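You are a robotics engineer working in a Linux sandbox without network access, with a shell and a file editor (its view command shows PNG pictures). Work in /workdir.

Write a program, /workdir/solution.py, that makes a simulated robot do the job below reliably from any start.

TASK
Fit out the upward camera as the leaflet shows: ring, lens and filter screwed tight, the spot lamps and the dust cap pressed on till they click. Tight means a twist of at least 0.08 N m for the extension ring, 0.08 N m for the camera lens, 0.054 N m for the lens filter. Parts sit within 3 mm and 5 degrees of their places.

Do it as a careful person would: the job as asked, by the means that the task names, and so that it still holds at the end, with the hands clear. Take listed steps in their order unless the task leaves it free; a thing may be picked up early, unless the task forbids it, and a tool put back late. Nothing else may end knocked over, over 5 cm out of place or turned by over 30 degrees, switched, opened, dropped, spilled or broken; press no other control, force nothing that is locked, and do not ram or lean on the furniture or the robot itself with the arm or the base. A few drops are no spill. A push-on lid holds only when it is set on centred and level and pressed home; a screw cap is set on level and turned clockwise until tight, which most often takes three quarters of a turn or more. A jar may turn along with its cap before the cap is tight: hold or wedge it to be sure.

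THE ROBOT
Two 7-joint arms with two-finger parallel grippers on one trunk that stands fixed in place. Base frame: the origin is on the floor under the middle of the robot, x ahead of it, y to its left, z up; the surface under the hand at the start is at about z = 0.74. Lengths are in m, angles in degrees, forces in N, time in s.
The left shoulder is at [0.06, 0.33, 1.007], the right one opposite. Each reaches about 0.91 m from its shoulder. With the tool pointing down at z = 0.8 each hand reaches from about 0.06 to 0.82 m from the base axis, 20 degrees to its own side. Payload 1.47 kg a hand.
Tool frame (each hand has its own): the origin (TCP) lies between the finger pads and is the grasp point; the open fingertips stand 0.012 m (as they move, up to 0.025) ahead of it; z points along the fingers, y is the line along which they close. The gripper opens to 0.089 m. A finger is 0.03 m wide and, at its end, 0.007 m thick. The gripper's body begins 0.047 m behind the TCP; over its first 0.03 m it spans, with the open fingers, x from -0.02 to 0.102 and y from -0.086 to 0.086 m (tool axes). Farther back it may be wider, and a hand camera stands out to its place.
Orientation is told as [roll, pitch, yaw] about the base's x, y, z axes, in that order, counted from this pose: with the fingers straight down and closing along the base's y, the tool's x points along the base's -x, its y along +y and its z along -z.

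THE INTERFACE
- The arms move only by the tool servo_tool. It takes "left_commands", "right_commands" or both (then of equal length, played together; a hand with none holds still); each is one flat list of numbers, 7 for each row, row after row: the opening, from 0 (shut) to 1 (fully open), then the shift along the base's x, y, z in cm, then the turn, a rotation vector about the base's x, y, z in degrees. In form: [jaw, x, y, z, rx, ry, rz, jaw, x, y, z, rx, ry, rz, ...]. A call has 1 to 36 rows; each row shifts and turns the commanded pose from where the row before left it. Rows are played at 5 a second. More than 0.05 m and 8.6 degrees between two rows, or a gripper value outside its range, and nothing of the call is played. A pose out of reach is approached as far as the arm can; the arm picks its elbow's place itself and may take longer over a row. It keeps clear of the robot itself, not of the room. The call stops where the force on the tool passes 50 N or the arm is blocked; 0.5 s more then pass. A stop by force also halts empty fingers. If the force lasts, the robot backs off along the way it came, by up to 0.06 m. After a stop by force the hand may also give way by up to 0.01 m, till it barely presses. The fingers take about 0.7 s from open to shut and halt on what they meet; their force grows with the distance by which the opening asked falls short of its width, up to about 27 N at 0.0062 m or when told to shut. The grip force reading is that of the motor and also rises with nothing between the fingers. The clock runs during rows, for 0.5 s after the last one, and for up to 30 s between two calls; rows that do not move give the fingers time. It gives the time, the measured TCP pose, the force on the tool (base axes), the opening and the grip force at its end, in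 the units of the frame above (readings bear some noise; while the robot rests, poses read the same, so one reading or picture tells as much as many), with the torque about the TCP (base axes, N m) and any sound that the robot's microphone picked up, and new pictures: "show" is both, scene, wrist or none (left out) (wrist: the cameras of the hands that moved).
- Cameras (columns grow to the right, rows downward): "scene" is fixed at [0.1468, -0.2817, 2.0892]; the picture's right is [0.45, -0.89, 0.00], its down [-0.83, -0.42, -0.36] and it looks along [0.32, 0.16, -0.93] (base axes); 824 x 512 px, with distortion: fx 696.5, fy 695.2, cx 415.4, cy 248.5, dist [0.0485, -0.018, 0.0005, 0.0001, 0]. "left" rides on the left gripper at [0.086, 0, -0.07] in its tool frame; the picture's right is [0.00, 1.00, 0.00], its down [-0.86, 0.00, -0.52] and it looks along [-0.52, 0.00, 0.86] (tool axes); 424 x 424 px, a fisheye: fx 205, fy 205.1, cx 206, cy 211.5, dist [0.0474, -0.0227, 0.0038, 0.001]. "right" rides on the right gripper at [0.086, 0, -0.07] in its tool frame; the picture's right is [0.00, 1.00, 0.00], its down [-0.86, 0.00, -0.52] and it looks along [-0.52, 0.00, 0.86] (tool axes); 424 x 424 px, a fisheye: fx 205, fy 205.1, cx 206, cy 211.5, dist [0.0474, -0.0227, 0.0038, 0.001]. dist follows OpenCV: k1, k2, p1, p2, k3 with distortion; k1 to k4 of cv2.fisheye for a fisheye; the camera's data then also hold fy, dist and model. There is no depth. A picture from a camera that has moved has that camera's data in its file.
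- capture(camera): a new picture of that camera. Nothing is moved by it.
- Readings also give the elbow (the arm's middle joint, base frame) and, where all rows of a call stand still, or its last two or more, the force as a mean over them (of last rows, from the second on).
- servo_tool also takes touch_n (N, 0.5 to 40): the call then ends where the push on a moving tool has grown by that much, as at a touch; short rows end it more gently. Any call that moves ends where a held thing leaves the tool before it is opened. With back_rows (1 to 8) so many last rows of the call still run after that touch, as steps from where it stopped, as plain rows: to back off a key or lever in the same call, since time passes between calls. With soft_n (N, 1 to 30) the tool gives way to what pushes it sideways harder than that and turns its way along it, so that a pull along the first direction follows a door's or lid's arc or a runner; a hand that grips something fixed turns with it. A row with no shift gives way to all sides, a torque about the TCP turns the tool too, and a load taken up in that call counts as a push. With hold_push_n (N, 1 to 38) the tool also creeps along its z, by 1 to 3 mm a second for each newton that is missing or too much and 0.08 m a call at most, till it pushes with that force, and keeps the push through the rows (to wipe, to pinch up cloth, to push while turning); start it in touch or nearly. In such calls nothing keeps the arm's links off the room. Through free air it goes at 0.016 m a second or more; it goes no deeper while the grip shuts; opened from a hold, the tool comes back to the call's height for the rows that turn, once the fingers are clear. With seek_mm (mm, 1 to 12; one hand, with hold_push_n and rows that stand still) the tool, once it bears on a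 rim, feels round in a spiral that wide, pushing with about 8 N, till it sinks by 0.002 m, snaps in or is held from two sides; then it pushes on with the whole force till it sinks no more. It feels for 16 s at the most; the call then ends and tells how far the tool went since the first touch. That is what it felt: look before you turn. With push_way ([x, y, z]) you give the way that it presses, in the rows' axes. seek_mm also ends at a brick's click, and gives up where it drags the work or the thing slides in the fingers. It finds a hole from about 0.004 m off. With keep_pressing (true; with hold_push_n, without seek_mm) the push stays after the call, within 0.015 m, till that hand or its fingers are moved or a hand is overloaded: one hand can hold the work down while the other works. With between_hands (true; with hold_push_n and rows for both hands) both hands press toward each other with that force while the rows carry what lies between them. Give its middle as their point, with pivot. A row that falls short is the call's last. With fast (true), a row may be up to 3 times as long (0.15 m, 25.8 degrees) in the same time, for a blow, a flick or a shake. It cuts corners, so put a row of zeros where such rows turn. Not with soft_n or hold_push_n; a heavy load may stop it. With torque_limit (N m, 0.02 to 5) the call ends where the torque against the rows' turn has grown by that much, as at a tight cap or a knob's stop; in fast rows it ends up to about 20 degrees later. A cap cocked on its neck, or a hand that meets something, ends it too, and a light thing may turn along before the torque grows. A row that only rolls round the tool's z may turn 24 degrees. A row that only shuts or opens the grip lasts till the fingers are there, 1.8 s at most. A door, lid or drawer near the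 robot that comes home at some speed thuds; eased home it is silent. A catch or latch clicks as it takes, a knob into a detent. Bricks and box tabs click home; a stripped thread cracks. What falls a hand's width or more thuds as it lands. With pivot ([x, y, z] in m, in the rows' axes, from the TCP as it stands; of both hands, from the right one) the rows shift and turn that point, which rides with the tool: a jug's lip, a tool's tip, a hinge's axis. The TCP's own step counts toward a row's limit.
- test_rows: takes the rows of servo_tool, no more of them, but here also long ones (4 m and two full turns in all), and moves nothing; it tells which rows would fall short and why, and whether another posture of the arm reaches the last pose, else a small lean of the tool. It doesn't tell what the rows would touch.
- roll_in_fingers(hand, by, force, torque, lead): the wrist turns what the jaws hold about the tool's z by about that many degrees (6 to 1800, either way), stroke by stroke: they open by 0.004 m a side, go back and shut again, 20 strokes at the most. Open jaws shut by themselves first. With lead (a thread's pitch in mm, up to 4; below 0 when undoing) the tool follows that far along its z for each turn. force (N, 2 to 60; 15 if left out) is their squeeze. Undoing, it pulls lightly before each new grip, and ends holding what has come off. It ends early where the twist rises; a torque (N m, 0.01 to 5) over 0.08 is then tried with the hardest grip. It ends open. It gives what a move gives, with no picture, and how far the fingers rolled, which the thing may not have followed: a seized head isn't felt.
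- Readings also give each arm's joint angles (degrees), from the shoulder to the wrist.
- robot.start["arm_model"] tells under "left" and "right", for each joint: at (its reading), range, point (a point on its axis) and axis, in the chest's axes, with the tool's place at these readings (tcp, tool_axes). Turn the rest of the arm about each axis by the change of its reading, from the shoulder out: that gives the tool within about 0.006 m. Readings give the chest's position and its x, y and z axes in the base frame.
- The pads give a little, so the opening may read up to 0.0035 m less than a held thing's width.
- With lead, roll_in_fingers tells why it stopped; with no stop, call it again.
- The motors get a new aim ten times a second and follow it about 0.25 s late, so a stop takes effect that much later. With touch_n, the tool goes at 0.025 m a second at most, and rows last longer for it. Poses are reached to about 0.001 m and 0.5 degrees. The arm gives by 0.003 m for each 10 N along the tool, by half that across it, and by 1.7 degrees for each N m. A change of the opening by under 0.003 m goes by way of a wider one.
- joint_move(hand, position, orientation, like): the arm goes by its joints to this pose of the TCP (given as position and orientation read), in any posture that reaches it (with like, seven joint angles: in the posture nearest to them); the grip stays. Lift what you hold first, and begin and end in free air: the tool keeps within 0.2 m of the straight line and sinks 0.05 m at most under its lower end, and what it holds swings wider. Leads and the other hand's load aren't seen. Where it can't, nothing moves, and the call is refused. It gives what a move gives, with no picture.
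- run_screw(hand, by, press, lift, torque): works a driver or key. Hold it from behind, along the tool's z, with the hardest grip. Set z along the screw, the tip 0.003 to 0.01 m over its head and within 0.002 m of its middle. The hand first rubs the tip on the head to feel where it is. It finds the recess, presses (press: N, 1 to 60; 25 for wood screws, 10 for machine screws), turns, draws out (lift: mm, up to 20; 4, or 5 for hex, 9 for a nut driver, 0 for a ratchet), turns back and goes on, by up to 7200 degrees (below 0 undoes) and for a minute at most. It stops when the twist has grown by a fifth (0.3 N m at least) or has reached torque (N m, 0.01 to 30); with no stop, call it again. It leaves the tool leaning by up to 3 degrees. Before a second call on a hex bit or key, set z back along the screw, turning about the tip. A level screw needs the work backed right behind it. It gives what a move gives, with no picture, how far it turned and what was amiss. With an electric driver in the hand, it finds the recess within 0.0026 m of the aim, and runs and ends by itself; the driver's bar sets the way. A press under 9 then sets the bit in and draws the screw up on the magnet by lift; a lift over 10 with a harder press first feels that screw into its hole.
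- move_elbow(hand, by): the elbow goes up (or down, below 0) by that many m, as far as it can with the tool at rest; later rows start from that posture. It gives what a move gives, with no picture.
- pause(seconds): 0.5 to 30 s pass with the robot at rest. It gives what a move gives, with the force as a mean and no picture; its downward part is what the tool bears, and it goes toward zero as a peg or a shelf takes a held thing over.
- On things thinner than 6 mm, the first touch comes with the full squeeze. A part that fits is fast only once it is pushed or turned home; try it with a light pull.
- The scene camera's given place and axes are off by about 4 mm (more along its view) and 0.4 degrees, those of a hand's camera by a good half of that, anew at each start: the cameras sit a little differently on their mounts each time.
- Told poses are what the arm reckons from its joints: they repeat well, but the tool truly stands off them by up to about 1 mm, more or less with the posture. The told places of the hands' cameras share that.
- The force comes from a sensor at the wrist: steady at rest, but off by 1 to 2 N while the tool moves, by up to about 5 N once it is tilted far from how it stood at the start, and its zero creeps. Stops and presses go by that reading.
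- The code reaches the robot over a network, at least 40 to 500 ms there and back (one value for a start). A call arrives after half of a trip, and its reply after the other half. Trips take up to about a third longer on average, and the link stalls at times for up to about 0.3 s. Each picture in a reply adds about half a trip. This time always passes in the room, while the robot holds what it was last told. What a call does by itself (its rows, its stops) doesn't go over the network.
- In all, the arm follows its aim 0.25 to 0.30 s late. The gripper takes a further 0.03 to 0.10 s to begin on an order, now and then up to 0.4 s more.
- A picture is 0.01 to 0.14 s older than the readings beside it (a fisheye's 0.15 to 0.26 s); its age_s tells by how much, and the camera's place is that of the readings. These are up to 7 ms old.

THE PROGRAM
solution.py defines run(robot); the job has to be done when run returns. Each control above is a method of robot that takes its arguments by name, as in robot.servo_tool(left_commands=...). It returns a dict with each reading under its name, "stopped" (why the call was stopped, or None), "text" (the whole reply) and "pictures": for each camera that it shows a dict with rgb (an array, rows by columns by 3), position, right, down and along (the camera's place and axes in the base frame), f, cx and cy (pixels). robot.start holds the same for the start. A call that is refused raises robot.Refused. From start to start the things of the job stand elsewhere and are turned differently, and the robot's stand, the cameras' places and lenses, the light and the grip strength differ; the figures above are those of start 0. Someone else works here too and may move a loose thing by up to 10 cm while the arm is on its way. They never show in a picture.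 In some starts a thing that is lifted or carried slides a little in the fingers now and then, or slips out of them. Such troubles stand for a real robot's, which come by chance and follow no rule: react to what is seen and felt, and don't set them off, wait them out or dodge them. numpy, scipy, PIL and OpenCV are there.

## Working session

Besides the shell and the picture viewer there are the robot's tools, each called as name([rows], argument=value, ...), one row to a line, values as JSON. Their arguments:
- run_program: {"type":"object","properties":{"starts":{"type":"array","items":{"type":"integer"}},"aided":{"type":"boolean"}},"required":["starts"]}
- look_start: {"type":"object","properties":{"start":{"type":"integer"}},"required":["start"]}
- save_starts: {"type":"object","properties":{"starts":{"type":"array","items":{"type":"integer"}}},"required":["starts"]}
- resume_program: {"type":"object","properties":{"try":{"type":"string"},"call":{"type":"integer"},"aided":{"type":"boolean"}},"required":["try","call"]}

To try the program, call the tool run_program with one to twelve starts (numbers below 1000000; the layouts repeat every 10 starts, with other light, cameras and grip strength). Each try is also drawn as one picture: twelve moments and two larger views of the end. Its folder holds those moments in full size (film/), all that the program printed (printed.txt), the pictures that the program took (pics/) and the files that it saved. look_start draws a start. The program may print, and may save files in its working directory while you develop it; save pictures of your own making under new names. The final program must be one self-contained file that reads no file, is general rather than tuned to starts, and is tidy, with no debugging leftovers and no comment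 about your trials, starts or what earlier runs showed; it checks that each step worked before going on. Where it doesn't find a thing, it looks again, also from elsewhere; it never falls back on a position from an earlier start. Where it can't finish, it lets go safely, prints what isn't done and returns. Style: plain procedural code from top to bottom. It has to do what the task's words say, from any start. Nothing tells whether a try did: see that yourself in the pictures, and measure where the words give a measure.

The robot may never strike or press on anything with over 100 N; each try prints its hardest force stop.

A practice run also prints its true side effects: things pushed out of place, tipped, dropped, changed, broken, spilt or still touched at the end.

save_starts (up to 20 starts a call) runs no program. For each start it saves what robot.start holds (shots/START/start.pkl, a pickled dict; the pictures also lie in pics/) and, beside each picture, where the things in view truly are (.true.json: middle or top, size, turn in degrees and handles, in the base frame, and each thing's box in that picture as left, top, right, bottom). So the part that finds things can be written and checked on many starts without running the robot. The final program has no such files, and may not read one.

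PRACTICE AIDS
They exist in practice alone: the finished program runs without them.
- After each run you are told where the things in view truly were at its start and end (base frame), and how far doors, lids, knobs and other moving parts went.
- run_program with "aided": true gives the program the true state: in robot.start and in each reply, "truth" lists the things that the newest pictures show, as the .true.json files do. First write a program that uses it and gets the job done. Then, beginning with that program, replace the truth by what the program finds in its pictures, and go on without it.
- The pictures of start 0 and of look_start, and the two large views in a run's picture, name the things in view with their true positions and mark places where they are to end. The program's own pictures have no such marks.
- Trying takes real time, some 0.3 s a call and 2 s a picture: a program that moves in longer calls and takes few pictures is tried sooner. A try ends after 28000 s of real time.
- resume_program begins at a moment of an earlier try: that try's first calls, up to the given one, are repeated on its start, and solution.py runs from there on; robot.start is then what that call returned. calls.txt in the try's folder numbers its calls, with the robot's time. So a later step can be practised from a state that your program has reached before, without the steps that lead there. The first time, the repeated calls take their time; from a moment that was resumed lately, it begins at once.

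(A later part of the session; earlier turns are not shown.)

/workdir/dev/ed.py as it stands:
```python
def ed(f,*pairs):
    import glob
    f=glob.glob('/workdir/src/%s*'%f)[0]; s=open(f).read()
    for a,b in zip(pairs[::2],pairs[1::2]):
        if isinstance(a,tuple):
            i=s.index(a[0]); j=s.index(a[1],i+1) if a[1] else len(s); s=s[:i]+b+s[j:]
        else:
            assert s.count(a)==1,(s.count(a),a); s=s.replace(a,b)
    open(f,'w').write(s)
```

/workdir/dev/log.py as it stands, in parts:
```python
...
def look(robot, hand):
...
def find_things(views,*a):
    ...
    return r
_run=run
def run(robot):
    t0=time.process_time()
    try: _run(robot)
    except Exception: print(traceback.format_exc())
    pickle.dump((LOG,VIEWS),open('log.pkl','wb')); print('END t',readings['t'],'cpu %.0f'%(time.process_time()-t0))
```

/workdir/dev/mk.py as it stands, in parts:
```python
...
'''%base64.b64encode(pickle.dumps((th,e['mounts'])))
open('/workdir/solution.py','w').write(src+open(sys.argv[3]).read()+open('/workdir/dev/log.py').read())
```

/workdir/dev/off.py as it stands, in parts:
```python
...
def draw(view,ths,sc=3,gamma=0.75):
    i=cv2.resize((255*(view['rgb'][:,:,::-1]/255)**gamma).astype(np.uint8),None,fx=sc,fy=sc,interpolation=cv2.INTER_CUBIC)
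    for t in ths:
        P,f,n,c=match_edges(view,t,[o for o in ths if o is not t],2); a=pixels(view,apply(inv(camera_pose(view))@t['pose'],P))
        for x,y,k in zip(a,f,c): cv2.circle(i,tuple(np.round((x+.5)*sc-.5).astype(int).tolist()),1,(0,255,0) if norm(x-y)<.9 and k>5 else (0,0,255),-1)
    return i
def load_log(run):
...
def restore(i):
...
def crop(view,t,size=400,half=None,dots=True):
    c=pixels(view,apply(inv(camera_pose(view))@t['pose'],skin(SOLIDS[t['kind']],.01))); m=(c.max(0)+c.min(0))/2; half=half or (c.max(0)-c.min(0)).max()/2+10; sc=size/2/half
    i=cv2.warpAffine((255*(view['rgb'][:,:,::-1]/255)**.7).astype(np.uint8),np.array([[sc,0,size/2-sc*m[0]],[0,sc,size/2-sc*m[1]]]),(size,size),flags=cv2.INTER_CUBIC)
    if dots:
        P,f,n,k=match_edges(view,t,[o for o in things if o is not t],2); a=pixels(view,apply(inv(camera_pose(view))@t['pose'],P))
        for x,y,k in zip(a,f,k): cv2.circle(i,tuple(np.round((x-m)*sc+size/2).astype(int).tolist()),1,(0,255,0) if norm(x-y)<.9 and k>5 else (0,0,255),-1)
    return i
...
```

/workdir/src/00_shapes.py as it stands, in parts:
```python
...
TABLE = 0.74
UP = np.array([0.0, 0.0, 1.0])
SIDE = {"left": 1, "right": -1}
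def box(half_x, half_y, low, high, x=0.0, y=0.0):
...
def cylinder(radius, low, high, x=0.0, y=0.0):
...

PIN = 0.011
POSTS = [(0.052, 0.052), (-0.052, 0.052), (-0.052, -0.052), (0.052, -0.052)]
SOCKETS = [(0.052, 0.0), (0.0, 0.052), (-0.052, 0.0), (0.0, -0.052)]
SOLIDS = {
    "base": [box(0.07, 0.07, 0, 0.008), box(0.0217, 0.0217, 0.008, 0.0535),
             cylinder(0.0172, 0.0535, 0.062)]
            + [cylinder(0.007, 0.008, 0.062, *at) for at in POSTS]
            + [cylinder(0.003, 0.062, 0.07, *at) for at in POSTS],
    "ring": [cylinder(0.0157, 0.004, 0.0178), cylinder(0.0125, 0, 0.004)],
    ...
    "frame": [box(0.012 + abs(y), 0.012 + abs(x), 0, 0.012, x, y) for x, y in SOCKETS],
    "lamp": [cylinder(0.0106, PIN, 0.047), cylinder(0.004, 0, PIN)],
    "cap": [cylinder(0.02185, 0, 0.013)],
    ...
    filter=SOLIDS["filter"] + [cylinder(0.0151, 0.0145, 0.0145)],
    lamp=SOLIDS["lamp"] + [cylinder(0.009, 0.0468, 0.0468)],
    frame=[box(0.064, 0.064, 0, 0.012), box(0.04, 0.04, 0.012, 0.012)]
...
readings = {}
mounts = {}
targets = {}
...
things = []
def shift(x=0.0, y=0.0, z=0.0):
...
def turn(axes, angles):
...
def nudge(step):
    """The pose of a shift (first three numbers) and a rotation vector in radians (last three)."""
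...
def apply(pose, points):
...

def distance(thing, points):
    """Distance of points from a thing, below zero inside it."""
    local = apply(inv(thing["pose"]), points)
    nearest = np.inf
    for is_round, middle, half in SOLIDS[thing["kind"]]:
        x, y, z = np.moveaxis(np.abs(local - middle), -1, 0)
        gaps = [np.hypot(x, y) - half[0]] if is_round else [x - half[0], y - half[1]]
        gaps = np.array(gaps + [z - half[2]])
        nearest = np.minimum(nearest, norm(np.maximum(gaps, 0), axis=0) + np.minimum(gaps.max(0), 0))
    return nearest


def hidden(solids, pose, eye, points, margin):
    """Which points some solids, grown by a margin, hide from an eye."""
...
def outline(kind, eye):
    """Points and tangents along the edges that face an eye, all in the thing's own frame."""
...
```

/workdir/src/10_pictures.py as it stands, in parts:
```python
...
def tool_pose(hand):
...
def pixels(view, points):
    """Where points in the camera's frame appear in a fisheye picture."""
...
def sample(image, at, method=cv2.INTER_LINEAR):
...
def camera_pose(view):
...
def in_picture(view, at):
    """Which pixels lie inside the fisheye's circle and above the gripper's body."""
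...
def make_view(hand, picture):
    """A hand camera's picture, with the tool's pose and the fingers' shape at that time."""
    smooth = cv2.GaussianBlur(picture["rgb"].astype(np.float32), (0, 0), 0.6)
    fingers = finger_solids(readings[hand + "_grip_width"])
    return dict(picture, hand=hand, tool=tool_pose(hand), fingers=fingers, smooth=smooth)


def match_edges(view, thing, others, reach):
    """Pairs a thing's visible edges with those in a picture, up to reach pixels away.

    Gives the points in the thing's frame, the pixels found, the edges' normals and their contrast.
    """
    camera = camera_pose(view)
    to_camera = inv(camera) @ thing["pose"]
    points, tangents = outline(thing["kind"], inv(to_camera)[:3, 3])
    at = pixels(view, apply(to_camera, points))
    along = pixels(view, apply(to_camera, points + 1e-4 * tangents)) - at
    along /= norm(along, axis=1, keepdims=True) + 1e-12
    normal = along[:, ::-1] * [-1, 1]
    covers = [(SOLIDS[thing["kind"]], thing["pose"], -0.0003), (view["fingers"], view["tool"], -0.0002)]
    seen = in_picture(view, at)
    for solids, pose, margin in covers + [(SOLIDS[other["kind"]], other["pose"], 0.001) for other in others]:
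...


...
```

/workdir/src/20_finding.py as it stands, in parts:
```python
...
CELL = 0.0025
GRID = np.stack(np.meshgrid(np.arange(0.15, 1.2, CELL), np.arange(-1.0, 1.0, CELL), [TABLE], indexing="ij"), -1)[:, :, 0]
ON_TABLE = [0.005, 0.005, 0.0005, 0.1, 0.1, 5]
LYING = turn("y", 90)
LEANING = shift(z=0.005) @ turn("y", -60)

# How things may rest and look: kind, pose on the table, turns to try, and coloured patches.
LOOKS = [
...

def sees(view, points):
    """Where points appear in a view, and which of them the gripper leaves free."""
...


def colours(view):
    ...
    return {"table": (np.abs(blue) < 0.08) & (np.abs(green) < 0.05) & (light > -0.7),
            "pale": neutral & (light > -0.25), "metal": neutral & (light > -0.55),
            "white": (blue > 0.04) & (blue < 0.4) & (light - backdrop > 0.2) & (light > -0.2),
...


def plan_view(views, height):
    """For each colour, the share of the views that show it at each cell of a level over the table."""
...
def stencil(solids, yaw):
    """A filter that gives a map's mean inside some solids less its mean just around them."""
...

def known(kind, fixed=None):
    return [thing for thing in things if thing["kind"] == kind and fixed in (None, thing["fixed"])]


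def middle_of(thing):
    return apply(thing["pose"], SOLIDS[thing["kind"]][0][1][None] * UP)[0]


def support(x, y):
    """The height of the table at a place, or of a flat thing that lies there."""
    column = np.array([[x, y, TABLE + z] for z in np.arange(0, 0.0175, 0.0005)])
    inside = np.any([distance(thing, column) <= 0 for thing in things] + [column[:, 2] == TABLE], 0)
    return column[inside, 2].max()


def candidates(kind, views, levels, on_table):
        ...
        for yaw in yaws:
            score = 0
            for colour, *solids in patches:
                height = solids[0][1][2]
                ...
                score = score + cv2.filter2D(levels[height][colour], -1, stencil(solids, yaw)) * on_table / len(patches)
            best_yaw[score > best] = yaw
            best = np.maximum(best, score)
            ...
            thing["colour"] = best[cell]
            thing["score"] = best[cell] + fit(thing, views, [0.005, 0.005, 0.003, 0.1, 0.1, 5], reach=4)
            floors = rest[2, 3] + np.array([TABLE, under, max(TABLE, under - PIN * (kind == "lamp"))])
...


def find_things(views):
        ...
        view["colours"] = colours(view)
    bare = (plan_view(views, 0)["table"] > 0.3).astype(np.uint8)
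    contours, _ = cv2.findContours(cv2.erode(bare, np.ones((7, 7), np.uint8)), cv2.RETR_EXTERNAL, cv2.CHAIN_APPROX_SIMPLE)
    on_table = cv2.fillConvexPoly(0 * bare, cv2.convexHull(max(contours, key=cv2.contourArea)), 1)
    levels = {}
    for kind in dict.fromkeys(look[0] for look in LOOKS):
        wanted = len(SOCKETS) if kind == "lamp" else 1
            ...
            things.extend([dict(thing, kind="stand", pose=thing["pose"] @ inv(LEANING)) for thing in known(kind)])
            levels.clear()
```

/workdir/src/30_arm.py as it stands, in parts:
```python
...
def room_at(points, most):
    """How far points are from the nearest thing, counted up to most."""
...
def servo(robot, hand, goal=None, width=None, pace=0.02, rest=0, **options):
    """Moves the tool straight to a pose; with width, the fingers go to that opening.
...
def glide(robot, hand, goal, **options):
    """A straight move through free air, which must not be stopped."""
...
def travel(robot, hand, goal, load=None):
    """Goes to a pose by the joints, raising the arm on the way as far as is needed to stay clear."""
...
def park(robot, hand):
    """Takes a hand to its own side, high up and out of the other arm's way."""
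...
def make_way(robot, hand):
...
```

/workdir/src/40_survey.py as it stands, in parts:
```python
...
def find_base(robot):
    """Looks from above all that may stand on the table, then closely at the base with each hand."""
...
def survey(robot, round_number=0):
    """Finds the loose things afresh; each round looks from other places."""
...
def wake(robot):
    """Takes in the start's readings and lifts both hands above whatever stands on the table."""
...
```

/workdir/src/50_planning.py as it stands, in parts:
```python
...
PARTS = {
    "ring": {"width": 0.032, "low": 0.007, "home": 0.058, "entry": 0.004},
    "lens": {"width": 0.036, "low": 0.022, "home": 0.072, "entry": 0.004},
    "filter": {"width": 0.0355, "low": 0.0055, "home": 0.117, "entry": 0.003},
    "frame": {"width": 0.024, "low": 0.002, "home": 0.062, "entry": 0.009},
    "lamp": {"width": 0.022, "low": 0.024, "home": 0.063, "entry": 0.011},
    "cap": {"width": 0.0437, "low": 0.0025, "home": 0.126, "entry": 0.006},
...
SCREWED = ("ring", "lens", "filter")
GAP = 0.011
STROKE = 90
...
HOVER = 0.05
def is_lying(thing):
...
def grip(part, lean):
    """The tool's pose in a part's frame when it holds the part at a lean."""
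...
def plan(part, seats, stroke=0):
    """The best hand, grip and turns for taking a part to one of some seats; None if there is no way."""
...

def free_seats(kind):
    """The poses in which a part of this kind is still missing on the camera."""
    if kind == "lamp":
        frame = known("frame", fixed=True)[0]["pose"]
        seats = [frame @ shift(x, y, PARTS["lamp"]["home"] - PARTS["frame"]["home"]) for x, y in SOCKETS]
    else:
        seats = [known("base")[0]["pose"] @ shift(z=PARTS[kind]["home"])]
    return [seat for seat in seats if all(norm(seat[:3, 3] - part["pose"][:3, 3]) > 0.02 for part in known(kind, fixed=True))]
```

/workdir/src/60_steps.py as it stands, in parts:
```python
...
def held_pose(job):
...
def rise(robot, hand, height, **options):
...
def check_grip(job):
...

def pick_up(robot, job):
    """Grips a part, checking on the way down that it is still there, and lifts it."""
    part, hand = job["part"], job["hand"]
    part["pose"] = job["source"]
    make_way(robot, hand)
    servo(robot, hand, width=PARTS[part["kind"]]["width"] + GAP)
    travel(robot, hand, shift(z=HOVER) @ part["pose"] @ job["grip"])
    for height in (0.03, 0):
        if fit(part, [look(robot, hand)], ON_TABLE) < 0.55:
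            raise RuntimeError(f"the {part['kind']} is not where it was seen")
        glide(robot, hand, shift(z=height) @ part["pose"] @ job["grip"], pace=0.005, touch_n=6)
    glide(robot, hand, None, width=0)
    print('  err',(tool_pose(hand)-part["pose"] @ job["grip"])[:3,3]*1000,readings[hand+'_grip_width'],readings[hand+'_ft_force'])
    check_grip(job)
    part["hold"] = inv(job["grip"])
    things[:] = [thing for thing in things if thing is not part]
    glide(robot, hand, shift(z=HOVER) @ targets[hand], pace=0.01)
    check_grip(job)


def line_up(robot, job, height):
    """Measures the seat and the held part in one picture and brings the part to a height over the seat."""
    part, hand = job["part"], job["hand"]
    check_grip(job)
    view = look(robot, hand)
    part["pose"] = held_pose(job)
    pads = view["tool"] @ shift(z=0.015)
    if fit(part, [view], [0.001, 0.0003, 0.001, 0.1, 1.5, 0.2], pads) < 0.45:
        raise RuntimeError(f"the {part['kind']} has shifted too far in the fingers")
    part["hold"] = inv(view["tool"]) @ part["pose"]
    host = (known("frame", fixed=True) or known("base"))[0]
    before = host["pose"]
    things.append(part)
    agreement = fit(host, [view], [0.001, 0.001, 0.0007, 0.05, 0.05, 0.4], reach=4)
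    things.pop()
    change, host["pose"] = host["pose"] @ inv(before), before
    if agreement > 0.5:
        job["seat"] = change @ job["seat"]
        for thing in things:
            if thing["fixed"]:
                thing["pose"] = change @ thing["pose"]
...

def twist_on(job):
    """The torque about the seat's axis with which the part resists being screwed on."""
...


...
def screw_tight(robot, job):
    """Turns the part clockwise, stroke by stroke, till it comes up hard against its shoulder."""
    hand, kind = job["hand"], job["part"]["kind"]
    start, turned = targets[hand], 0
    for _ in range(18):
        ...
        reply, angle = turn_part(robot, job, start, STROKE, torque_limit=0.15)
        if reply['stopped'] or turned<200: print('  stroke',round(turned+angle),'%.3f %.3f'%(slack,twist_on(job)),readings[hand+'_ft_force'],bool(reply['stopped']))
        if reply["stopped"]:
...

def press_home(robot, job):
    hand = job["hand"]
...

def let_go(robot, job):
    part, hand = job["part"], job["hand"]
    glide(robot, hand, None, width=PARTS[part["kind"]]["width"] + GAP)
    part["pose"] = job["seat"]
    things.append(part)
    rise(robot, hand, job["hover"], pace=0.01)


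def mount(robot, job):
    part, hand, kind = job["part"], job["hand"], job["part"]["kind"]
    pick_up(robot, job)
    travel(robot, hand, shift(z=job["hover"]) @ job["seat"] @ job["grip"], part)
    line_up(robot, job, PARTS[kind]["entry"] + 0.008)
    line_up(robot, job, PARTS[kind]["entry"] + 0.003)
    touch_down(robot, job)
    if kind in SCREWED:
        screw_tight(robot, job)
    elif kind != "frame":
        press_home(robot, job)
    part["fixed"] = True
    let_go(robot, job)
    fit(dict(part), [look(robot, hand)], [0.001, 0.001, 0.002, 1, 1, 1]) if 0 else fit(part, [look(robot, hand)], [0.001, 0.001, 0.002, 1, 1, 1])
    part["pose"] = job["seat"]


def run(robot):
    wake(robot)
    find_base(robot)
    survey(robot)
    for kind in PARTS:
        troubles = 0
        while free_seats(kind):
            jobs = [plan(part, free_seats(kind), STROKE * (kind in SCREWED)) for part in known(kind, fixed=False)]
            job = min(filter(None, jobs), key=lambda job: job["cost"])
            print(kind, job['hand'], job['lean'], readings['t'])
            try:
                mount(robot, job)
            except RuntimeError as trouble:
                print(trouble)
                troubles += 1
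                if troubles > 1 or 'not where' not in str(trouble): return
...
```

View /workdir/v/a.png

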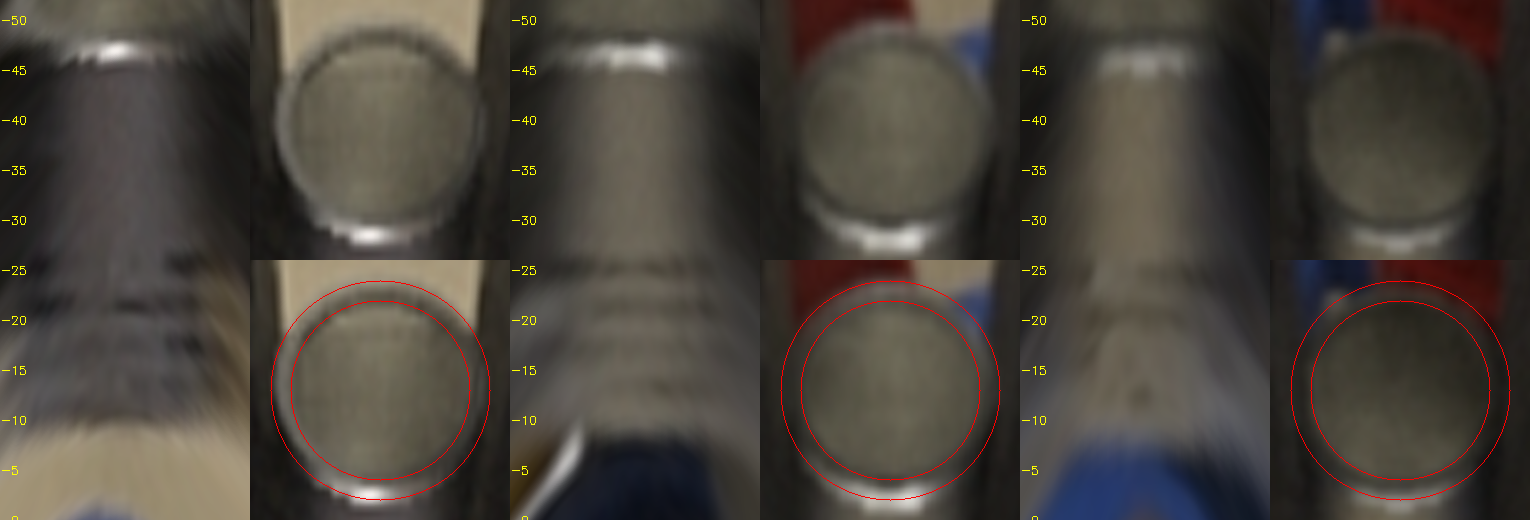

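```bash
cd /workdir && python3 - <<'E'
exec(open('/workdir/dev/ed.py').read())
ed('00',"PIN = 0.011","PIN = 0.0087","cylinder(0.0106, PIN, 0.047)","cylinder(0.0105, PIN, 0.0468)","cylinder(0.009, 0.0468","cylinder(0.0091, 0.0468")
ed('10',('def match_edges',None),'''def edge_profiles(view, thing, others, reach):
    """Measures how strong an edge the picture has across each visible point of a thing's outline.

    Gives the points in the thing's frame, their normals in the picture, and for each the strengths
    from -reach to reach pixels, in steps of a quarter pixel.
    """
    camera = camera_pose(view)
    to_camera = inv(camera) @ thing["pose"]
    points, tangents = outline(thing["kind"], inv(to_camera)[:3, 3])
    at = pixels(view, apply(to_camera, points))
    along = pixels(view, apply(to_camera, points + 1e-4 * tangents)) - at
    along /= norm(along, axis=1, keepdims=True) + 1e-12
    normal = along[:, ::-1] * [-1, 1]
    covers = [(SOLIDS[thing["kind"]], thing["pose"], -0.0003), (view["fingers"], view["tool"], -0.0002)]
    seen = in_picture(view, at)
    for solids, pose, margin in covers + [(SOLIDS[other["kind"]], other["pose"], 0.0005) for other in others]:
        seen &= ~hidden(solids, pose, camera[:3, 3], apply(thing["pose"], points), margin)
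    line = at[:, None] + np.arange(-reach, reach + 0.1, 0.25)[:, None] * normal[:, None]
    across, lengthwise = (norm(sample(view["smooth"], line + step[:, None] / 2, cv2.INTER_CUBIC)
                               - sample(view["smooth"], line - step[:, None] / 2, cv2.INTER_CUBIC), axis=2)
                          for step in (normal, along))
    return points[seen], normal[seen], (across * (lengthwise < 0.6 * across))[seen]


def nearest_edges(strength, reach):
    """The offset in pixels and the contrast of the likeliest edge in each profile."""
    steps = np.arange(-reach, reach + 0.1, 0.25)[1:-1]
    here = strength[:, 1:-1]
    peaks = here * (here > strength[:, :-2]) * (here >= strength[:, 2:])
    best = np.argmax(np.sqrt(peaks) * np.exp(-(steps / reach) ** 2), 1)
    return steps[best], peaks[np.arange(len(best)), best]


def fit(thing, views, slack, frame=None, reach=8, free_mount=False):
    """Moves a thing onto its edges in the views and gives the share of its edges that agree.

    slack tells how far it is likely to be off along and about the axes of frame (by default the
    room's axes, at the thing). With free_mount the camera's place on the hand is fitted as well.
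    """
    first, hand = thing["pose"], views[0]["hand"]
    first_mount = mounts[hand]
    frame = shift(*middle_of(thing)) if frame is None else frame
    others = [other for other in things if other is not thing and distance(other, first[None, :3, 3])[0] < 0.12]
    scale = np.r_[slack[:3], np.radians(slack[3:]), ([0.002] * 3 + [0.004] * 3) * free_mount]
    unit = np.eye(len(scale))

    def put(state):
        thing["pose"] = frame @ nudge((state * scale)[:6]) @ inv(frame) @ first
        if free_mount:
            mounts[hand] = first_mount @ nudge((state * scale)[6:])

    def measure(state, width):
        put(state)
        profiles = [edge_profiles(view, thing, others, width) for view in views]
        places = []
        for trial in [*(state + 0.001 * unit), state]:
            put(trial)
            places.append(np.hstack([(pixels(view, apply(inv(camera_pose(view)) @ thing["pose"], points)) * normal).sum(1)
                                     for view, (points, normal, _) in zip(views, profiles)]))
        return np.vstack([profile[2] for profile in profiles]), (places[:-1] - places[-1]).T / 0.001

    # Many trial poses first, so that neighbouring edges are not taken for each other.
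    state, random = np.zeros(len(scale)), np.random.default_rng(0)
    for spread in (1.5, 0.5):
        strength, slopes = measure(state, reach)
        trials = random.normal(size=(3000, len(scale))) * np.linspace(0, spread, 3000)[:, None]
        columns = np.clip(np.round(4 * (trials @ slopes.T + reach)), 0, 8 * reach).astype(int)
        gain = np.sqrt(np.minimum(strength / 30, 1))[np.arange(len(strength)), columns].sum(1)
        state = state + trials[np.argmax(gain - 0.5 * ((state + trials) ** 2).sum(1))]
    for width in (5, 4, 3) * free_mount + (2, 2, 2):
        strength, slopes = measure(state, width)
        offset, contrast = nearest_edges(strength, width)
        step = 0 * state
        for _ in range(5):
            weight = np.minimum(contrast / 15, 1) ** 2 / (1 + ((slopes @ step - offset) * 3 / width) ** 2)
            step = np.linalg.solve(slopes.T * weight @ slopes + unit, slopes.T * weight @ offset - state)
        state = state + step
    put(state)
    return np.sum((np.abs(slopes @ step - offset) < 0.9) & (contrast > 4)) / max(len(contrast), 30)


''',"smooth = cv2.GaussianBlur(picture[\"rgb\"].astype(np.float32), (0, 0), 0.6)","smooth = cv2.GaussianBlur(picture[\"rgb\"].astype(np.float32), (0, 0), 0.6)")
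ed('00','def distance(thing','''def middle_of(thing):
    return apply(thing["pose"], SOLIDS[thing["kind"]][0][1][None] * UP)[0]


def known(kind, fixed=None):
    return [thing for thing in things if thing["kind"] == kind and fixed in (None, thing["fixed"])]


def distance(thing''')
ed('20',('# How things may rest','def sees'),'''LOW, HIGH = 0.012, 0.047
bare_room = np.zeros(GRID.shape[:2])


def patch(half_x, half_y, x=0.0):
    return [box(half_x, half_y, 0, 0, x)]


def spot(radius):
    return [cylinder(radius, 0, 0)]


# How things may rest and look from above: kind, pose on the table, turns to try, and coloured patches.
LOOKS = [
    ("leaflet", LEANING, range(0, 360, 3), [("pale", LOW, patch(0.03, 0.21, 0.03)), ("table", LOW, patch(0.008, 0.21, -0.008))]),
    ("base", shift(), range(0, 90, 5), [("navy", HIGH, patch(0.0217, 0.0217)), ("metal", LOW, patch(0.07, 0.07))]),
    ("tote", shift(), range(0, 180, 5), [("black", HIGH, patch(0.1, 0.07))]),
    ("book", shift(), range(0, 180, 5), [("print", LOW, patch(0.105, 0.074))]),
    ("holder", shift(), range(0, 180, 4), [("grey", LOW, patch(0.098, 0.022))]),
    ("frame", shift(), range(0, 90, 5), [("blue", LOW, SOLIDS["frame"])]),
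    ("cap", shift(), [0], [("yellow", LOW, spot(0.022))]),
    ("filter", shift(), [0], [("red", LOW, spot(0.018))]),
    ("ring", shift(), [0], [("brass", LOW, spot(0.016))]),
    ("lens", shift(), [0], [("black", HIGH, spot(0.018))]),
    ("lens", shift(-0.026, 0, 0.018) @ LYING, range(0, 360, 10), [("black", LOW, patch(0.021, 0.018))]),
    ("lamp", shift(), [0], [("white", HIGH, spot(0.009))]),
    ("lamp", shift(-0.028, 0, 0.011) @ LYING, range(0, 360, 10), [("metal", LOW, patch(0.019, 0.01)), ("brass", LOW, patch(0.004, 0.004, -0.024))]),
]


''',
('def known(','def support'),'',
'''            "pale": neutral''','''            "print": (neutral & (light > -0.25)) | (green < -0.6),
            "pale": neutral''',
('            score = 0\n','            best_yaw[score'),'''            score = on_table * np.mean([cv2.filter2D(levels[height][colour], -1, stencil(solids, yaw))
                                        for colour, height, solids in patches], 0)
''',
"[0.005, 0.005, 0.003, 0.1, 0.1, 5], reach=4)","[0.003, 0.003, 0.003, 0.1, 0.1, 3], reach=6)",
'''    bare = (plan_view(views, 0)["table"] > 0.3).astype(np.uint8)
''','''    levels = {height: plan_view(views, height) for height in (LOW, HIGH)}
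    bare = (levels[LOW]["table"] > 0.3).astype(np.uint8)
    bare_room[:] = CELL * cv2.distanceTransform(cv2.medianBlur(bare, 5), cv2.DIST_L2, 5)
''',"    levels = {}\n","","            levels.clear()\n","            levels = {height: plan_view(views, height) for height in (LOW, HIGH)}\n",
"ON_TABLE = [0.005, 0.005, 0.0005, 0.1, 0.1, 5]","ON_TABLE = [0.0015, 0.0015, 0.0003, 0.1, 0.1, 3]")
ed('50','''"home": 0.063, "entry": 0.011''','''"home": 0.0655, "entry": 0.009''',
('def free_seats',None),'''def free_seats(kind):
    """The poses in which a part of this kind is still missing on the camera."""
    places = SOCKETS if kind == "lamp" else [(0, 0)]
    seats = [known("base")[0]["pose"] @ shift(x, y, PARTS[kind]["home"]) for x, y in places]
    return [seat for seat in seats if all(norm((seat - part["pose"])[:3, 3]) > 0.02 for part in known(kind, fixed=True))]


def plan_mounting(part):
    kind = part["kind"]
    if is_lying(part) and kind != "lamp":
        return None
    job = plan(part, free_seats(kind), STROKE * (kind in SCREWED))
    return job and dict(job, mounting=True)


def plan_setting_aside(part):
    """A way to put a part down on bare table, so that it is easier to take from there."""
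    places = GRID[::20, ::20].reshape(-1, 3)
    room = np.minimum(bare_room[::20, ::20].ravel(), room_at(places + LOW * UP, 0.09))
    handy = [0.52, 0.7 * known("base")[0]["pose"][1, 3], TABLE]
    for index in np.argsort(norm(places - handy, axis=1) - 8 * room)[:6]:
        place = shift(*places[index])
        choices = [[place]]
        if is_lying(part):
            rest = [look[1] for look in LOOKS if look[0] == part["kind"]][-1]
            choices = choices * (part["kind"] != "lamp") + [[place @ turn("z", 180) @ rest]]
        for seats in choices:
            job = plan(part, seats)
            if job:
                return dict(job, mounting=False)
    return None


def shut_in_by_frame():
    """Loose parts that could hardly be taken once the frame is on."""
    base = known("base")[0]
    near = [part for kind in ("lamp", "cap") for part in known(kind, fixed=False) if distance(base, middle_of(part)[None])[0] < 0.06]
    things.append({"kind": "frame", "pose": free_seats("frame")[0], "fixed": False})
    shut_in = [part for part in near if not plan_mounting(part)]
    things.pop()
    return shut_in


def next_job(kind):
    """What to do next for a part of this kind: mount it, or first move it or what is in its way."""
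    loose = known(kind, fixed=False)
    to_move = shut_in_by_frame() if kind == "frame" else []
    if not to_move:
        jobs = [job for job in map(plan_mounting, loose) if job]
        if jobs:
            return min(jobs, key=lambda job: job["cost"])
        to_move = loose + [other for part in loose for other in things if other["kind"] in PARTS and not other["fixed"]
                           and 0 < distance(other, middle_of(part)[None])[0] < 0.06]
    for job in filter(None, map(plan_setting_aside, to_move)):
        return job
    raise RuntimeError(f"no {kind} can be taken" if loose else f"no loose {kind} is in sight")


''')
ed('60',('def pick_up','def twist_on'),'''def pick_up(robot, job):
    """Grips a part, checking on the way down that it is still there, and lifts it."""
    part, hand = job["part"], job["hand"]
    part["pose"] = job["source"]
    make_way(robot, hand)
    servo(robot, hand, width=PARTS[part["kind"]]["width"] + GAP)
    travel(robot, hand, shift(z=HOVER) @ part["pose"] @ job["grip"])
    for height in (0.03, 0):
        if fit(part, [look(robot, hand)], ON_TABLE) < 0.45:
            raise RuntimeError(f"the {part['kind']} is not where it was seen")
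        glide(robot, hand, shift(z=height) @ part["pose"] @ job["grip"], pace=0.005, touch_n=6)
    glide(robot, hand, None, width=0)
    check_grip(job)
    job["source"], part["hold"] = part["pose"], inv(job["grip"])
    things[:] = [thing for thing in things if thing is not part]
    glide(robot, hand, shift(z=HOVER) @ targets[hand], pace=0.01)
    check_grip(job)


def measure_hold(job, view):
    """Finds how the part sits in the fingers: as it was gripped, unless the view shows that it has slid."""
    part = job["part"]
    pads = view["tool"] @ shift(z=0.015)
    kept, slid = (dict(part, pose=held_pose(job)) for _ in range(2))
    as_kept = fit(kept, [view], [0.0003, 0.0001, 0.0003, 0.05, 0.3, 0.1], pads)
    as_slid = fit(slid, [view], [0.002, 0.0002, 0.003, 0.1, 4, 0.2], pads, reach=16)
    if max(as_kept, as_slid) < 0.4:
        raise RuntimeError(f"the {part['kind']} has shifted too far in the fingers")
    part["pose"] = (slid if as_slid > as_kept + 0.12 else kept)["pose"]
    part["hold"] = inv(view["tool"]) @ part["pose"]


def measure_seat(job, view):
    """Corrects the seat, and all that is mounted, to where this hand sees it from here."""
    host = (known("frame", fixed=True) or known("base"))[0]
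    before = host["pose"]
    things.append(job["part"])
    agreement = fit(host, [view], [0.0008, 0.0008, 0.0005, 0.03, 0.03, 0.3])
    things.pop()
    change, host["pose"] = host["pose"] @ inv(before), before
    if agreement > 0.4:
        job["seat"] = change @ job["seat"]
        for thing in things:
            if thing["fixed"]:
                thing["pose"] = change @ thing["pose"]


def line_up(robot, job, height):
    """Measures the held part and its seat in one view and brings the part to a height over the seat."""
    view = look(robot, job["hand"])
    check_grip(job)
    measure_hold(job, view)
    if job["mounting"]:
        measure_seat(job, view)
    glide(robot, job["hand"], shift(z=height) @ job["seat"] @ inv(job["part"]["hold"]), pace=0.004, touch_n=6)


def height_over_seat(job):
    return held_pose(job)[2, 3] - job["seat"][2, 3]


def press_down(robot, job, force):
    """Lowers the held part till it clicks or bears the force; tells whether it clicked."""
    hand = job["hand"]
    resting = readings[hand + "_ft_force"][2]
    for _ in range(30):
        push = readings[hand + "_ft_force"][2] - resting
        if push > force or height_over_seat(job) < -0.003:
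            break
        if push < 1 and height_over_seat(job) > 0.004:
            reply = rise(robot, hand, -height_over_seat(job), pace=0.001, touch_n=5)
        else: reply=None
        if not reply or 'heard' not in reply['text']:
            reply = rise(robot, hand, -0.002, pace=0.001)
        print('  press',np.round((held_pose(job)-job['seat'])[:3,3]*1000,1),readings[hand+'_ft_force'],[l for l in reply['text'].split('\\n') if 'heard' in l])
        if "snap" in reply["text"]:
            return True
        check_grip(job)
    return False


''',
('def press_home',None),'''def let_go(robot, job):
    part, hand = job["part"], job["hand"]
    servo(robot, hand, width=PARTS[part["kind"]]["width"] + GAP)
    part.pop("hold", None)
    rise(robot, hand, job["hover"], pace=0.01)


def carry_out(robot, job):
    """Takes a part to its seat, makes it fast there as its kind needs, and checks that it stays."""
    part, hand, kind = job["part"], job["hand"], job["part"]["kind"]
    print(kind, job['hand'], job['lean'], job['mounting'], readings['t'])
    pick_up(robot, job)
    travel(robot, hand, shift(z=job["hover"]) @ job["seat"] @ job["grip"], part)
    for height in (0.012, 0.004):
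        line_up(robot, job, PARTS[kind]["entry"] + height)
    if not job["mounting"]:
        rise(robot, hand, -height_over_seat(job) - 0.003, pace=0.001, touch_n=2.5)
    elif kind in SCREWED:
        press_down(robot, job, 2)
        screw_tight(robot, job)
    elif kind == "frame":
        press_down(robot, job, 6)
        if height_over_seat(job) > 0.003:
            raise RuntimeError("the frame does not go down on its pins")
    elif not press_down(robot, job, 12 if kind == "lamp" else 24):
        raise RuntimeError(f"the {kind} did not click")
    let_go(robot, job)
    things.append(dict(part, pose=job["seat"], fixed=job["mounting"]))
    fit(things[-1], [look(robot, hand)], [0.001, 0.001, 0.002, 1, 1, 1])
    things[-1]["pose"] = job["seat"]


def back_out(robot, job):
    """After a mishap, puts what is still held back where it came from and lifts the hand clear."""
    hand = job["hand"]
    if "hold" in job["part"]:
        try:
            check_grip(job)
            glide(robot, hand, shift(z=job["hover"]) @ targets[hand], pace=0.005, touch_n=8)
            over = shift(z=0.03) @ job["source"] @ inv(job["part"]["hold"])
            travel(robot, hand, over, job["part"])
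            rise(robot, hand, -0.035, pace=0.002, touch_n=3)
        except RuntimeError as trouble:
            print(trouble)
    let_go(robot, job)


def run(robot):
    wake(robot)
    find_base(robot)
    survey(robot)
    for kind in PARTS:
        troubles = 0
        while free_seats(kind):
            job = None
            try:
                job = next_job(kind)
                carry_out(robot, job)
            except RuntimeError as trouble:
                print('TROUBLE', trouble)
                if job:
                    back_out(robot, job)
                if troubles > 1: return
                survey(robot, troubles)
                troubles += 1
    for hand in SIDE:
        park(robot, hand)
''',"if reply['stopped'] or turned<200","if reply['stopped'] or turned<50",
"    start, turned = targets[hand], 0","    start, turned = shift(z=(tool_pose(hand) - targets[hand])[2, 3]) @ targets[hand], 0")
s=open('/workdir/dev/off.py').read()
s=s.replace('''P,f,n,k=match_edges(view,t,[o for o in things if o is not t],2);''','''P,n,st=edge_profiles(view,t,[o for o in things if o is not t],2); f,k=nearest_edges(st,2);''').replace("(0,255,0) if norm(x-y)<.9 and k>5","(0,255,0) if abs(y)<.9 and k>4")
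open('/workdir/dev/off.py','w').write(s)
s=open('/workdir/dev/log.py').read()
s=s.replace("_run=run\n","""_run=run; _print=print; TXT=[]
def print(*a): TXT.append(' '.join(map(str,a)))
""").replace("; print('END t',readings['t'],'cpu %.0f'%(time.process_time()-t0))","""; print('END t',readings['t'],'cpu %.0f'%(time.process_time()-t0)); open('log.txt','w').write('\\n'.join(TXT)+'\\n')
    _print('\\n'.join(l[:160] for l in TXT if l.startswith(('TROUBLE','Traceback','END','Not done'))))""")
open('/workdir/dev/log.py','w').write(s)
E
cat > dev/t7.py <<'E'
exec(open('dev/off.py').read())
load_log('016_start4')
for i,lean in ((2,0),(4,0),(9,0),(11,0),(16,30),(23,0),(25,0),(30,0),(32,0),(39,10),(41,10),(46,10),(48,10),(53,0),(55,0)):
    e,vs=restore(i); v=vs[0]; t=dict(e['thing']); P=min([v['tool']@inv(g) for g in grip(t,lean)],key=lambda P:norm(P-t['pose'])); pads=v['tool']@shift(z=.015); o=[]
    for d,sl,r in (([0]*6,[0.0003, 0.0001, 0.0003, 0.05, 0.3, 0.1],8),([0]*6,[0.002, 0.0002, 0.003, 0.1, 4, 0.2],16),([0,0,-.004,0,0,0],[0.0003, 0.0001, 0.0003, 0.05, 0.3, 0.1],8),([0,0,-.004,0,0,0],[0.002, 0.0002, 0.003, 0.1, 4, 0.2],16),([.002,0,-.002,0,0.1,0],[0.002, 0.0002, 0.003, 0.1, 4, 0.2],16)):
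        t['pose']=pads@nudge(np.array(d))@inv(pads)@P; q=fit(t,[v],sl,pads,r); D=inv(v['tool'])
        o.append('%.2f %s %.1f'%(q,np.round((D@(t['pose']-P))[:3,3]*1000,1).tolist(),Rotation.from_matrix((D@t['pose']@inv(D@P))[:3,:3]).as_rotvec(degrees=True)[1]))
    print(t['kind'],' | '.join(o))
load_log('012_start4')
for i in (1,2):
    e,vs=restore(i); t=dict(e['thing']); print(fit(t,vs,*e['a'],**e['k']),e['q'],(t['pose']-e['pose'])[:3,3])
for i in (0,3):
    e,vs=restore(i); t0=time.time(); find_things(vs); print('%.0f'%(time.time()-t0),' '.join('%s%s(%.3f,%.3f)%.2f+%.2f'%(t['kind'],'~' if t['pose'][2,2]<.3 else '',*middle_of(t)[:2],t['colour'],t['score']-t['colour']) for t in things))
E
python3 dev/t7.py
```

```text
lens 0.82 [-0.2, -0.0, -0.3] -0.1 | 0.83 [-0.4, -0.0, -0.4] -0.5 | 0.40 [0.6, -0.0, -3.6] 0.0 | 0.81 [-0.3, -0.0, -0.5] -0.6 | 0.82 [-0.3, -0.0, -0.5] -0.5
lens 0.77 [-0.1, -0.0, -0.3] -0.0 | 0.79 [0.1, -0.1, -0.6] -0.2 | 0.39 [0.1, -0.0, -3.9] 0.0 | 0.80 [0.2, -0.1, -0.7] -0.2 | 0.59 [1.6, -0.1, 1.4] 2.9
filter 0.80 [-0.2, -0.0, -0.2] 0.0 | 0.78 [-0.0, -0.0, -0.3] 0.6 | 0.37 [0.5, -0.0, -3.4] 0.1 | 0.79 [0.1, -0.0, -0.4] 0.5 | 0.80 [0.4, -0.0, -0.6] 1.2
filter 0.65 [-0.1, 0.0, -0.1] 0.1 | 0.73 [1.2, 0.0, -0.9] 1.6 | 0.38 [0.4, -0.0, -3.6] 0.1 | 0.69 [1.4, -0.0, -1.2] 1.8 | 0.68 [1.7, -0.0, -1.4] 2.1
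frame 0.87 [-0.9, -0.0, -0.4] -0.4 | 0.87 [-1.0, -0.0, -0.5] -0.5 | 0.62 [-0.5, 0.1, -2.1] -0.6 | 0.88 [-1.0, -0.0, -0.5] -0.5 | 0.89 [-1.0, -0.0, -0.5] -0.5
lamp 0.77 [-0.1, -0.0, 0.1] -0.3 | 0.74 [-0.6, -0.0, -0.2] -1.4 | 0.46 [0.9, -0.0, -3.1] -0.0 | 0.75 [0.2, -0.0, -0.7] 0.5 | 0.75 [0.3, 0.0, -0.6] 0.8
lamp 0.72 [-0.1, -0.0, 0.1] -0.2 | 0.69 [0.2, -0.0, -0.5] 0.9 | 0.38 [0.3, -0.0, -3.7] -0.0 | 0.67 [-0.3, -0.0, -0.7] -1.6 | 0.69 [0.5, -0.0, -0.9] 0.8
lamp 0.60 [-0.0, -0.0, -0.3] 0.2 | 0.67 [1.2, 0.1, -1.0] 1.1 | 0.35 [0.2, 0.0, -3.6] -0.1 | 0.68 [1.5, 0.0, -1.5] 0.9 | 0.64 [1.7, 0.1, -1.6] 0.9
lamp 0.58 [-0.0, -0.0, -0.3] 0.2 | 0.65 [1.1, -0.1, -1.0] 0.9 | 0.42 [0.6, -0.0, -3.3] -0.1 | 0.64 [1.5, 0.0, -1.5] 0.8 | 0.62 [1.5, 0.0, -1.5] 0.9
lamp 0.58 [0.2, -0.0, -0.0] 0.2 | 0.62 [1.4, -0.0, -0.4] 1.2 | 0.31 [0.1, 0.0, -3.9] 0.0 | 0.65 [1.6, -0.0, -0.8] 1.0 | 0.65 [1.7, -0.0, -0.9] 1.1
lamp 0.61 [0.2, -0.0, -0.0] 0.2 | 0.67 [1.2, -0.0, -0.5] 1.0 | 0.37 [0.0, -0.0, -4.0] -0.0 | 0.63 [1.6, -0.0, -1.0] 0.9 | 0.64 [1.8, -0.0, -1.2] 0.8
lamp 0.62 [-0.1, -0.0, -0.2] 0.1 | 0.63 [0.5, -0.0, -0.4] 0.9 | 0.38 [0.4, -0.0, -3.6] -0.0 | 0.66 [1.3, -0.0, -1.6] 0.5 | 0.66 [2.0, 0.0, -1.0] 1.8
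lamp 0.53 [-0.1, -0.0, -0.2] 0.1 | 0.55 [0.1, 0.0, -0.1] 0.9 | 0.21 [0.3, -0.0, -3.7] 0.0 | 0.57 [1.1, -0.0, -1.7] 0.2 | 0.59 [1.5, -0.0, -2.0] 0.4
cap 0.72 [-0.3, -0.0, -0.1] -0.0 | 0.85 [-0.4, -0.0, -0.2] 2.2 | 0.41 [0.7, 0.0, -3.5] -0.1 | 0.81 [-0.0, -0.1, -0.5] 2.4 | 0.83 [-0.1, -0.0, -0.5] 2.4
cap 0.78 [-0.3, -0.0, -0.0] -0.1 | 0.85 [-0.6, -0.1, -0.0] 1.9 | 0.39 [0.7, -0.0, -3.4] -0.1 | 0.84 [-0.4, -0.1, -0.2] 2.0 | 0.84 [-0.1, -0.1, -0.5] 2.3
0.7834742296154895 0.7942701227830832 [-0. -0.  0.]
0.8080748976009362 0.8162368112543963 [ 0. -0.  0.]
21 leaflet(0.878,0.091)0.34+0.75 stand(0.877,0.091)0.34+0.75 base(0.641,0.095)0.48+0.62 tote(0.965,0.527)0.75+0.53 book(0.962,-0.327)0.83+0.71 holder(0.781,-0.145)0.88+0.75 frame(0.539,-0.148)0.74+0.69 cap(0.543,0.195)0.87+0.89 filter(0.756,0.273)0.71+0.69 ring(0.637,0.341)0.84+0.62 lens(0.619,0.272)0.72+0.73 lamp(0.715,0.192)0.83+0.60 lamp(0.727,-0.195)0.80+0.62 lamp(0.713,-0.014)0.79+0.58 lamp(0.753,0.089)0.74+0.53
22 base(0.639,0.090)0.56+0.64 leaflet(0.877,0.088)0.38+0.97 stand(0.876,0.088)0.38+0.97 tote(0.952,0.523)0.51+0.54 book(0.959,-0.329)0.84+0.96 holder(0.779,-0.149)0.91+0.88 frame(0.537,-0.153)0.81+0.88 cap(0.542,0.190)0.91+0.93 filter(0.756,0.268)0.87+0.83 ring(0.636,0.336)0.85+0.71 lens(0.619,0.268)0.67+0.88 lamp(0.724,-0.199)0.96+0.75 lamp(0.752,0.085)0.89+0.72 lamp(0.712,-0.019)0.89+0.70 lamp(0.715,0.187)0.91+0.68
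```

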